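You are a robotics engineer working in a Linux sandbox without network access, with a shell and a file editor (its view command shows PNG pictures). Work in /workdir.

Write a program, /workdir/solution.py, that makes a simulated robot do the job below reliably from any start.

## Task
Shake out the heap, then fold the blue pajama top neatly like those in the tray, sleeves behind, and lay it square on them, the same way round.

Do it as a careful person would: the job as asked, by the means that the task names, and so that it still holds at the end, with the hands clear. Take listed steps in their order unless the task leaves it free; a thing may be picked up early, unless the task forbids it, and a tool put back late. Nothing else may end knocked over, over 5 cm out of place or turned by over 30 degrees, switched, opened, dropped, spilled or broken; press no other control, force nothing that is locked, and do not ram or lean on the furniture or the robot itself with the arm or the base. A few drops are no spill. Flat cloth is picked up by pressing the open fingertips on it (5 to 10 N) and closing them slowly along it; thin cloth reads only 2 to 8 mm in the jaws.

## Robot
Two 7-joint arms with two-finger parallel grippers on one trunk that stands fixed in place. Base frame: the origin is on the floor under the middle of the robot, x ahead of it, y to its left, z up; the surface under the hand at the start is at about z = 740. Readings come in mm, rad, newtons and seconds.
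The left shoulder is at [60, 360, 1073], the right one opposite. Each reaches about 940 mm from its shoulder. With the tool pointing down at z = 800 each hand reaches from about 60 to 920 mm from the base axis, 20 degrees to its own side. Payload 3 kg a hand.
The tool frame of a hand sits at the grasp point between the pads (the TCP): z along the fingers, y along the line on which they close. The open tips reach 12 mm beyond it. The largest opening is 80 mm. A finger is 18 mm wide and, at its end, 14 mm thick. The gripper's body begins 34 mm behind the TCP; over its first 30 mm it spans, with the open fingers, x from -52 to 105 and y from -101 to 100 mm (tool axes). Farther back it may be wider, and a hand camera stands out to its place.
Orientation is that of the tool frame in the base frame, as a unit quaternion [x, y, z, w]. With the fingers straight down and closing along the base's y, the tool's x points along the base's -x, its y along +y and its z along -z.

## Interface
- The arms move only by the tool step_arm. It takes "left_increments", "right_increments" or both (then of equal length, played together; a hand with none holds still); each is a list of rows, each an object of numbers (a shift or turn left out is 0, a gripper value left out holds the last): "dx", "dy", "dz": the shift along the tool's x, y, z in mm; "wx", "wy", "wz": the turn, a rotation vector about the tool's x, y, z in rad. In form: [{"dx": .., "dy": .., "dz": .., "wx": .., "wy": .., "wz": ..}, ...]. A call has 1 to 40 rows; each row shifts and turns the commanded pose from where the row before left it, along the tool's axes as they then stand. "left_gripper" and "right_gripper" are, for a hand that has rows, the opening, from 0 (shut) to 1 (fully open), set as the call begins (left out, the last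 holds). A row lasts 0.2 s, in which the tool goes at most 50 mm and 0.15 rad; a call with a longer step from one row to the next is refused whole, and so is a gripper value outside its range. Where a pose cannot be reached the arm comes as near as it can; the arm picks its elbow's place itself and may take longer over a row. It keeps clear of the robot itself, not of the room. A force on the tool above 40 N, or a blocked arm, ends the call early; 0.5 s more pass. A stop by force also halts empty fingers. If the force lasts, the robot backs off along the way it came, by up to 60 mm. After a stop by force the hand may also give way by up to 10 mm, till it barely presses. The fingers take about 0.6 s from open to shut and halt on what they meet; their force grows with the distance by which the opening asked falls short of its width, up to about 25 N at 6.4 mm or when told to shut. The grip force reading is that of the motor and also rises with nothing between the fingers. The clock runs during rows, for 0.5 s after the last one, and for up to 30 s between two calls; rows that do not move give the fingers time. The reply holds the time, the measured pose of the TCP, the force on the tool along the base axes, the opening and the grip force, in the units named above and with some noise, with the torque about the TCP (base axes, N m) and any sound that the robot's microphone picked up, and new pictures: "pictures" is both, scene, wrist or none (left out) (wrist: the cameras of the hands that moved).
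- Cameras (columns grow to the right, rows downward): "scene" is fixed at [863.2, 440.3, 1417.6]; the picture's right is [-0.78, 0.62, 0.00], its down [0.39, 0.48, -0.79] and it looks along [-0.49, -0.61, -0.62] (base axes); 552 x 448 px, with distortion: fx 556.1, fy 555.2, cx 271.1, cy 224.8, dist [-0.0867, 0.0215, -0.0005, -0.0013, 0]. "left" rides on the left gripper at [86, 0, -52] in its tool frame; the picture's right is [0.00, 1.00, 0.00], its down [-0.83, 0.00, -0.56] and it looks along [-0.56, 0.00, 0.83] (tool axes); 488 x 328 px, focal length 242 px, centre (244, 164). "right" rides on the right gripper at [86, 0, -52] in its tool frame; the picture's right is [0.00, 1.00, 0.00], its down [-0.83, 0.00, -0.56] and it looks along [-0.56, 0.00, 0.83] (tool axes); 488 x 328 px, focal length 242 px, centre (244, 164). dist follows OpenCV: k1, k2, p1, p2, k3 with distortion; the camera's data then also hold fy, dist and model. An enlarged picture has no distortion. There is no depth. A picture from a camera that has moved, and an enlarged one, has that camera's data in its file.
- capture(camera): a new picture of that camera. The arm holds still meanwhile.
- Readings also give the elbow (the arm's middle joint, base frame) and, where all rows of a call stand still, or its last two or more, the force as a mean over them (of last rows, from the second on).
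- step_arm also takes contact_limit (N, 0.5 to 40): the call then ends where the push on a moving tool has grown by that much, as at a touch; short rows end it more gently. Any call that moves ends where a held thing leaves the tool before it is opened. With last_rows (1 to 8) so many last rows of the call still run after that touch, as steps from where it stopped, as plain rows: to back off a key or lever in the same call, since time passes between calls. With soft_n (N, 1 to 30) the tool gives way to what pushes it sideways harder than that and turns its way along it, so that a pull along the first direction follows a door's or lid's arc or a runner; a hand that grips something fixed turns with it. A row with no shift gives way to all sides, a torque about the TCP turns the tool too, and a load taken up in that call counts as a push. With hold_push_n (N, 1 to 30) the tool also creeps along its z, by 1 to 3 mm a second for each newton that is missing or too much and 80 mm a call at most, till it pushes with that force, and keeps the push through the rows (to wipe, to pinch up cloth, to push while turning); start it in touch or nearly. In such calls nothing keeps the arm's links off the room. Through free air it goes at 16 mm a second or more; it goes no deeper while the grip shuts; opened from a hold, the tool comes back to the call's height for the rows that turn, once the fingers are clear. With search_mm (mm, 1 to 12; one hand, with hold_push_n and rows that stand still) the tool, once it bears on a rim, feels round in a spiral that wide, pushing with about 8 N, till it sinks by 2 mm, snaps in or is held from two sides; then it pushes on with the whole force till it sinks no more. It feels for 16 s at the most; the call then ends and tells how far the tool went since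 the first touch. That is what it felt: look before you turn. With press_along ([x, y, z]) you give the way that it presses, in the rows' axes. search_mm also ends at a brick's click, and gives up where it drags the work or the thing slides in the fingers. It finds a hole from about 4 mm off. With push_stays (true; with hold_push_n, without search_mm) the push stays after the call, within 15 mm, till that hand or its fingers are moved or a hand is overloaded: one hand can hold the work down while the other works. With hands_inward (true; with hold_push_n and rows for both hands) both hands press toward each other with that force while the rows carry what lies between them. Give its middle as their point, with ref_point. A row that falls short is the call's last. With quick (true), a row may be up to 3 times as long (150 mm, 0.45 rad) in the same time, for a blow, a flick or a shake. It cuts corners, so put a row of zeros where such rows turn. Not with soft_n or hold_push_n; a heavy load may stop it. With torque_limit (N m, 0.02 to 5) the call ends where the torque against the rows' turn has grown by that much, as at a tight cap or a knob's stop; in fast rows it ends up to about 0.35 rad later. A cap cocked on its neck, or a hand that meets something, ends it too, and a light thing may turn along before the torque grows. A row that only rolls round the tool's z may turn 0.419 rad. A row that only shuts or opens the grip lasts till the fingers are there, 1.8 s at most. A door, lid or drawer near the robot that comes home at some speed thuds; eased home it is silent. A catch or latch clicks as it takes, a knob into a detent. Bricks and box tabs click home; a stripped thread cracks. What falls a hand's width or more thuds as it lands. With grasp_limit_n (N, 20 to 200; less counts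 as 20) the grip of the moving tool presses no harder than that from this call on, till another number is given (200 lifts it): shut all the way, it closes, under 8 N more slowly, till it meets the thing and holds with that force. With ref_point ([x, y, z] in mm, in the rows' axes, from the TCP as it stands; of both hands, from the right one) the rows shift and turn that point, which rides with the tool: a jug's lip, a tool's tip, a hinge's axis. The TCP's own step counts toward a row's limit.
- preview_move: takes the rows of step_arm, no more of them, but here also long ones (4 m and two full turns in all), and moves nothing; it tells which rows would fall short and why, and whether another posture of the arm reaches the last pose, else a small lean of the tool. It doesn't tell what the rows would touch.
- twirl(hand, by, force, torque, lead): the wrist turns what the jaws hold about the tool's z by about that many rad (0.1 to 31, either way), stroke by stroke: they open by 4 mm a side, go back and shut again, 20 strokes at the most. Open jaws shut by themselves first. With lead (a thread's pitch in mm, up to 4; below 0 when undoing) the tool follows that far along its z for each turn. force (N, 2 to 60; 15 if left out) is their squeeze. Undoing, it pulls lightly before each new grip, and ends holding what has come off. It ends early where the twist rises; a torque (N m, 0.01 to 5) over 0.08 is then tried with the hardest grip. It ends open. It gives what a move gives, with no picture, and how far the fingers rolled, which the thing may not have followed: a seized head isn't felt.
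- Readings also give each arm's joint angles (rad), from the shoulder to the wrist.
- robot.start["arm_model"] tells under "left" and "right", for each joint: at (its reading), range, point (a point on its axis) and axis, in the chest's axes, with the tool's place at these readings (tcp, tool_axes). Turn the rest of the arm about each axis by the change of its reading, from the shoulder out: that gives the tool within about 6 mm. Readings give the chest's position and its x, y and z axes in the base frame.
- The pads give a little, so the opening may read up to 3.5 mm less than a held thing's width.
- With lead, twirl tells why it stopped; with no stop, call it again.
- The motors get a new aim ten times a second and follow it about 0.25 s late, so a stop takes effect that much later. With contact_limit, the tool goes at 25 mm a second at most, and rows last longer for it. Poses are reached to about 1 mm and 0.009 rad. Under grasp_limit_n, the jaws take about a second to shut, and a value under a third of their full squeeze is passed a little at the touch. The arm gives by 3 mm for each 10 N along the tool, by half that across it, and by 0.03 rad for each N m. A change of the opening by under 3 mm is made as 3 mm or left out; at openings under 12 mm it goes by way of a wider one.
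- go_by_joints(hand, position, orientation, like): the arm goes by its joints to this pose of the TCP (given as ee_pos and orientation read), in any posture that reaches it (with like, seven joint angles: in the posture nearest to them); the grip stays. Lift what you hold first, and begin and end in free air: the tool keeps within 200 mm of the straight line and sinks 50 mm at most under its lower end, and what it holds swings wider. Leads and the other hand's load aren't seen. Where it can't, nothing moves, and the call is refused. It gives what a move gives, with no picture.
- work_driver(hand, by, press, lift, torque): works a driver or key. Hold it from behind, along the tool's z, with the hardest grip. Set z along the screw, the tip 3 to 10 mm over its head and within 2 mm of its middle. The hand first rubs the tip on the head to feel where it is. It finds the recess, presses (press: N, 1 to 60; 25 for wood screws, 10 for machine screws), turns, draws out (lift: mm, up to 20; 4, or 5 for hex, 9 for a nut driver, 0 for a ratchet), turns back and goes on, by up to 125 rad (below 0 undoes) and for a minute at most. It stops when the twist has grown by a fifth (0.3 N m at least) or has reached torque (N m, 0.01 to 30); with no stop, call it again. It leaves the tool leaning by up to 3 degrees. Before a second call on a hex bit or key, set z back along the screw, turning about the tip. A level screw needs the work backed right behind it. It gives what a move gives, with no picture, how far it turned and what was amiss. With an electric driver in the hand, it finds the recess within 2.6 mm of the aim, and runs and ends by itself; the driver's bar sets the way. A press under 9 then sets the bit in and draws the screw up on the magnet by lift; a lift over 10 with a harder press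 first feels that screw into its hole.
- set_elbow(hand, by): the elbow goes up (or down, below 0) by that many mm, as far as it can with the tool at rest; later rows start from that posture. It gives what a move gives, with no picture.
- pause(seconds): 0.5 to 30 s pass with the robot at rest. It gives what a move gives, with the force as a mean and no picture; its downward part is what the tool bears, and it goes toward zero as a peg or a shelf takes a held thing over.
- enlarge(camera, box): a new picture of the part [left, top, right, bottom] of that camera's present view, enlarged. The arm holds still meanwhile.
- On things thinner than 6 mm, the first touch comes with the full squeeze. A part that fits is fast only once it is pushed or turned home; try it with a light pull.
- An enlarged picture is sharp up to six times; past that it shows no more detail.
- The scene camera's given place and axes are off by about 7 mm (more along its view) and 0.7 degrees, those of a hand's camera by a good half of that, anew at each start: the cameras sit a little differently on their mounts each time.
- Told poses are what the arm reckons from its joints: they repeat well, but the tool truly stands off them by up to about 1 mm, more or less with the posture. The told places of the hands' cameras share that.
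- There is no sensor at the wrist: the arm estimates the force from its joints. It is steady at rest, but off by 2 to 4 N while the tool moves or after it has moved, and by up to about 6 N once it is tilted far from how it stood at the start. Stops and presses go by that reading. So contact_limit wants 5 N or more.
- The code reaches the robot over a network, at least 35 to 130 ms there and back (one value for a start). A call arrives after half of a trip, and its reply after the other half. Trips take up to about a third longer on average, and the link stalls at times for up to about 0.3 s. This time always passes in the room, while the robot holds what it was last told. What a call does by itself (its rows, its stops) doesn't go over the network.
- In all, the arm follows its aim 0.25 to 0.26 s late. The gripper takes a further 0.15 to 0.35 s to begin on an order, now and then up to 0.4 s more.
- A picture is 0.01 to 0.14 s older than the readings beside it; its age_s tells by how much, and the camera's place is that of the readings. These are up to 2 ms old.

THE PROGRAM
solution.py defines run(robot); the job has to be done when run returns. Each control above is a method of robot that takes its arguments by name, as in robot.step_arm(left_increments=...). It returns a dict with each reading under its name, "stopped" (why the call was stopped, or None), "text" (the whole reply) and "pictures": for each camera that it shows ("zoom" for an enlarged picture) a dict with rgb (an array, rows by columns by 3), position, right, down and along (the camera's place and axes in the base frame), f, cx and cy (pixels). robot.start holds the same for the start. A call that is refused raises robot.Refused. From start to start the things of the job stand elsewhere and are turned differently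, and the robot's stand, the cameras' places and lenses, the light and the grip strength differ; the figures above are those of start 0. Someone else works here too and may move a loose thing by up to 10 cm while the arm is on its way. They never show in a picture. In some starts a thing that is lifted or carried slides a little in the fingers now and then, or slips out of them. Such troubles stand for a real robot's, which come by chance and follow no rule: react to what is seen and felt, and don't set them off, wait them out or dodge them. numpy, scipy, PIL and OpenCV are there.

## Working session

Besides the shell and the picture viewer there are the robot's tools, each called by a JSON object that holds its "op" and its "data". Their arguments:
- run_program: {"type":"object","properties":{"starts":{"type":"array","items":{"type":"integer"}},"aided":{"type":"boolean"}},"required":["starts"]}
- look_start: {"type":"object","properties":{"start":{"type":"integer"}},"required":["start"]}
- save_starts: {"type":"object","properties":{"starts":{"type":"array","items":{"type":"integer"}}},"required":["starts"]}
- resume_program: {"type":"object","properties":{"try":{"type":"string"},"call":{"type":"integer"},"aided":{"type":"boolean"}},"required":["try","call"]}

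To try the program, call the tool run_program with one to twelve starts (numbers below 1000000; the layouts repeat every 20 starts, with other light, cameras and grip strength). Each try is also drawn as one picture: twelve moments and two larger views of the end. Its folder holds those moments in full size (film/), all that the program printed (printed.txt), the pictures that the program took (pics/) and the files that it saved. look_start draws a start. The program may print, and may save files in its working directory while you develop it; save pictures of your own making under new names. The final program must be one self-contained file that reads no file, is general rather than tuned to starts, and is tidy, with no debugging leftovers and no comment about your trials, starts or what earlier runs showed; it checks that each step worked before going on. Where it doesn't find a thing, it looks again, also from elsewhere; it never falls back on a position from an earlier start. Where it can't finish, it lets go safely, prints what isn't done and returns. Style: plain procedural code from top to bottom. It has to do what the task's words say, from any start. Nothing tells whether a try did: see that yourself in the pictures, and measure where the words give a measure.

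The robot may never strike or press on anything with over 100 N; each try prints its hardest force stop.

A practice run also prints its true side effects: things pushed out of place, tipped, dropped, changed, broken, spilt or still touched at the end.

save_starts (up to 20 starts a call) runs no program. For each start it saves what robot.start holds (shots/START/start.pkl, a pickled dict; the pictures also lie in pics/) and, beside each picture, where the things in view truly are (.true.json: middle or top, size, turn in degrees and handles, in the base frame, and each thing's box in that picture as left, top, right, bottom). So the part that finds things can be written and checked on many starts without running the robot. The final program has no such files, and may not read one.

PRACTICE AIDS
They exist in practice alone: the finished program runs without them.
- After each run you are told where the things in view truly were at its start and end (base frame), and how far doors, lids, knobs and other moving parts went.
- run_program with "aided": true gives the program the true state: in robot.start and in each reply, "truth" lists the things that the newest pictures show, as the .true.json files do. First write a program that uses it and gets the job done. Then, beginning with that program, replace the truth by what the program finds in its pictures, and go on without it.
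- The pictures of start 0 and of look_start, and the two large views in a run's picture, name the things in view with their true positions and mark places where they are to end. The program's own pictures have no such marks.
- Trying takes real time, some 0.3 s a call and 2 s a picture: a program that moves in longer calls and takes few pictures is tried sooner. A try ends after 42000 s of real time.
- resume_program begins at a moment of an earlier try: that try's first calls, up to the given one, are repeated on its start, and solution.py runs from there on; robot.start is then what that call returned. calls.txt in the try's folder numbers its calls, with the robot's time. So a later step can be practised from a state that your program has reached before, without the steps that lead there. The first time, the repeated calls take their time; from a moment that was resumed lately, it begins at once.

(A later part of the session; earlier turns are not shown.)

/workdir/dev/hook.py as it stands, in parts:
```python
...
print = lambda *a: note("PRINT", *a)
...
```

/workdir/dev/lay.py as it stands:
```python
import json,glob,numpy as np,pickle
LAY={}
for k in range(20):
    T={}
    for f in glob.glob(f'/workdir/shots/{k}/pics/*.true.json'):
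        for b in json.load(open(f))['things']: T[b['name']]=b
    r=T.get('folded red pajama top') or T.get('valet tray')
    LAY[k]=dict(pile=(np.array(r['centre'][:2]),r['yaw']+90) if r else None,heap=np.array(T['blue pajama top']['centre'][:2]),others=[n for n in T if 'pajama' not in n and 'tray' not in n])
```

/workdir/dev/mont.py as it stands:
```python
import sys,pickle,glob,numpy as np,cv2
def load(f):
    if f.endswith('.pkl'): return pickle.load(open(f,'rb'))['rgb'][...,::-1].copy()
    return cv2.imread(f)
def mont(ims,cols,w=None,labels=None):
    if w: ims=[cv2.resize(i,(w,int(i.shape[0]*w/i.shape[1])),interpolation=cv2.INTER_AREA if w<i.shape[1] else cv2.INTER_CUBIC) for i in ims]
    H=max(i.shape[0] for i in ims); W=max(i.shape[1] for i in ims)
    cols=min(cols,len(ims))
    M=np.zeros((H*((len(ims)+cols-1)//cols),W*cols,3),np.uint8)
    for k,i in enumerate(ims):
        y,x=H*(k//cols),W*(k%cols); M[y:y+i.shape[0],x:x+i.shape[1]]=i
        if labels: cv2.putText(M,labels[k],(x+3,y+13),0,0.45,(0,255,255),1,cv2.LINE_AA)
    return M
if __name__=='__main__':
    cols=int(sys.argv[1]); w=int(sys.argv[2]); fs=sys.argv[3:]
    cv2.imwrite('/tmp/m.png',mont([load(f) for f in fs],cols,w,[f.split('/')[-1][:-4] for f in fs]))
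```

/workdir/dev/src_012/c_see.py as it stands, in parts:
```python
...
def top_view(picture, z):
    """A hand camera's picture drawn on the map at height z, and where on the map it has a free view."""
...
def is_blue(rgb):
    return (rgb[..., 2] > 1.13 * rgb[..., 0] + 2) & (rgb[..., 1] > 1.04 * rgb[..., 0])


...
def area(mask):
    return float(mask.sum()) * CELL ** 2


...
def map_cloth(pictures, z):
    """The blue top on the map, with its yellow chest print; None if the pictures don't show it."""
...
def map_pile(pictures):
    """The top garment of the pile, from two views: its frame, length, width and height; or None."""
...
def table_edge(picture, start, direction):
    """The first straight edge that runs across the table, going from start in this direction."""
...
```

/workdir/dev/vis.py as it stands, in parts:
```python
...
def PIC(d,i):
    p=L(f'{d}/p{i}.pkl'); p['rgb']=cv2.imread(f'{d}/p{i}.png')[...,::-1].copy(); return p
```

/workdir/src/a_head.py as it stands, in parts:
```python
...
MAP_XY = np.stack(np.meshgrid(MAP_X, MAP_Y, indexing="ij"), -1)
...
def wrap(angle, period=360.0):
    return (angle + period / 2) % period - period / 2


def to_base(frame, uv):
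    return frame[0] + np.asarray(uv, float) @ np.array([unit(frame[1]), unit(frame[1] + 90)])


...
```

```bash
cd /workdir/runs && cat > /tmp/s.py <<'E'
exec(open('/workdir/dev/vis.py').read()); exec(open('/workdir/dev/lay.py').read())
import re,os
for d in sorted(glob.glob('010_*'),key=lambda d:int(d.split('start')[1])):
    k=int(d.split('start')[1]); pics=[PIC(d,'004r'),PIC(d,'006r')]; pile=map_pile(pics); mid=to_base(pile['frame'],[pile['length']/2,0])
    s='%d dm%s dh%.1f right %.0f |'%(k,np.round(mid-LAY[k]['pile'][0]),wrap(pile['frame'][1]-180-LAY[k]['pile'][1]),table_edge(pics[1],mid+[0,-190],-90)[1]-mid[1])
    rows=[r for r in map(str.split,open(d+'/maps.txt')) if r[1].endswith('z') and len(r)>2]
    tr=re.split(r'\n(?=#)',open(d+'/trace.txt').read())
    for i,b in enumerate(tr):
        if 'pictures:wrist' in b and i+2<len(tr):
            r=[r for r in rows if int(r[1][:3])<=i][-1]; c=map_cloth([PIC(d,x) for x in r[1:]],float(r[0]))
            for h,xyz in re.findall(r'^\s+([lr]) (\[.*?\])',tr[i+2],re.M):
                rgb,seen=top_view(PIC(d,'%03d%s'%(i+1,h)),float(r[0])); seen&=np.linalg.norm(MAP_XY-eval(xyz)[:2],axis=-1)<60; bl=is_blue(rgb)
                s+=' %.2f'%(area((bl^c['mask'])&seen)/max(1,area((bl|c['mask'])&seen)))+('(%d)'%area(seen) if area(seen)<7000 else '')
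            s+=';'
    print(s)
E
python3 /tmp/s.py
```

```text
0 dm[-0. -3.] dh1.3 right -350 | 0.05 0.08; 0.07 0.05; 0.07 0.03; 0.04 0.10; 0.06 0.04; 0.13 0.06;
1 dm[-4. -7.] dh0.7 right -366 | 0.07 0.05;
2 dm[-3.  1.] dh1.3 right -326 | 0.06 0.16; 0.05 0.06; 0.09 0.03; 0.17 0.03; 0.08 0.09; 0.11 0.12;
3 dm[-4. -1.] dh1.5 right -324 | 0.06 0.10; 0.06 0.05; 0.03 0.04; 0.09 0.05; 0.08 0.07; 0.07 0.15;
4 dm[ 3. -6.] dh0.8 right -366 | 0.13 0.19; 0.05 0.07; 0.19 0.05; 0.15 0.18; 0.10 0.16; 0.13 0.19;
7 dm[-1. -1.] dh1.4 right -398 | 0.05 0.10; 0.06 0.05; 0.05 0.04; 0.08 0.04; 0.07 0.07; 0.03 0.05;
8 dm[ 2. -5.] dh2.0 right -626 | 0.15 0.14; 0.07 0.11;
10 dm[2. 4.] dh1.4 right -308 | 0.10 0.10; 0.13 0.19; 0.03 0.02; 0.13 0.04; 0.03 0.12; 0.08 0.07;
12 dm[3. 2.] dh1.9 right -312 | 0.04 0.07; 0.12 0.07; 0.05 0.02; 0.13 0.04; 0.14 0.12; 0.11 0.09;
14 dm[1. 0.] dh1.2 right -290 | 0.07 0.13; 0.03 0.17; 0.10 0.09; 0.08 0.09; 0.11 0.08; 0.06 0.03;
16 dm[ 2. -2.] dh0.7 right -288 | 0.04 0.09; 0.02 0.15; 0.05 0.06; 0.12 0.03; 0.06 0.11; 0.09 0.07;
19 dm[ 4. -3.] dh1.4 right -388 | 0.02 0.14; 0.10 0.05; 0.13 0.02; 0.09 0.09; 0.07 0.15; 0.12 0.24;
```

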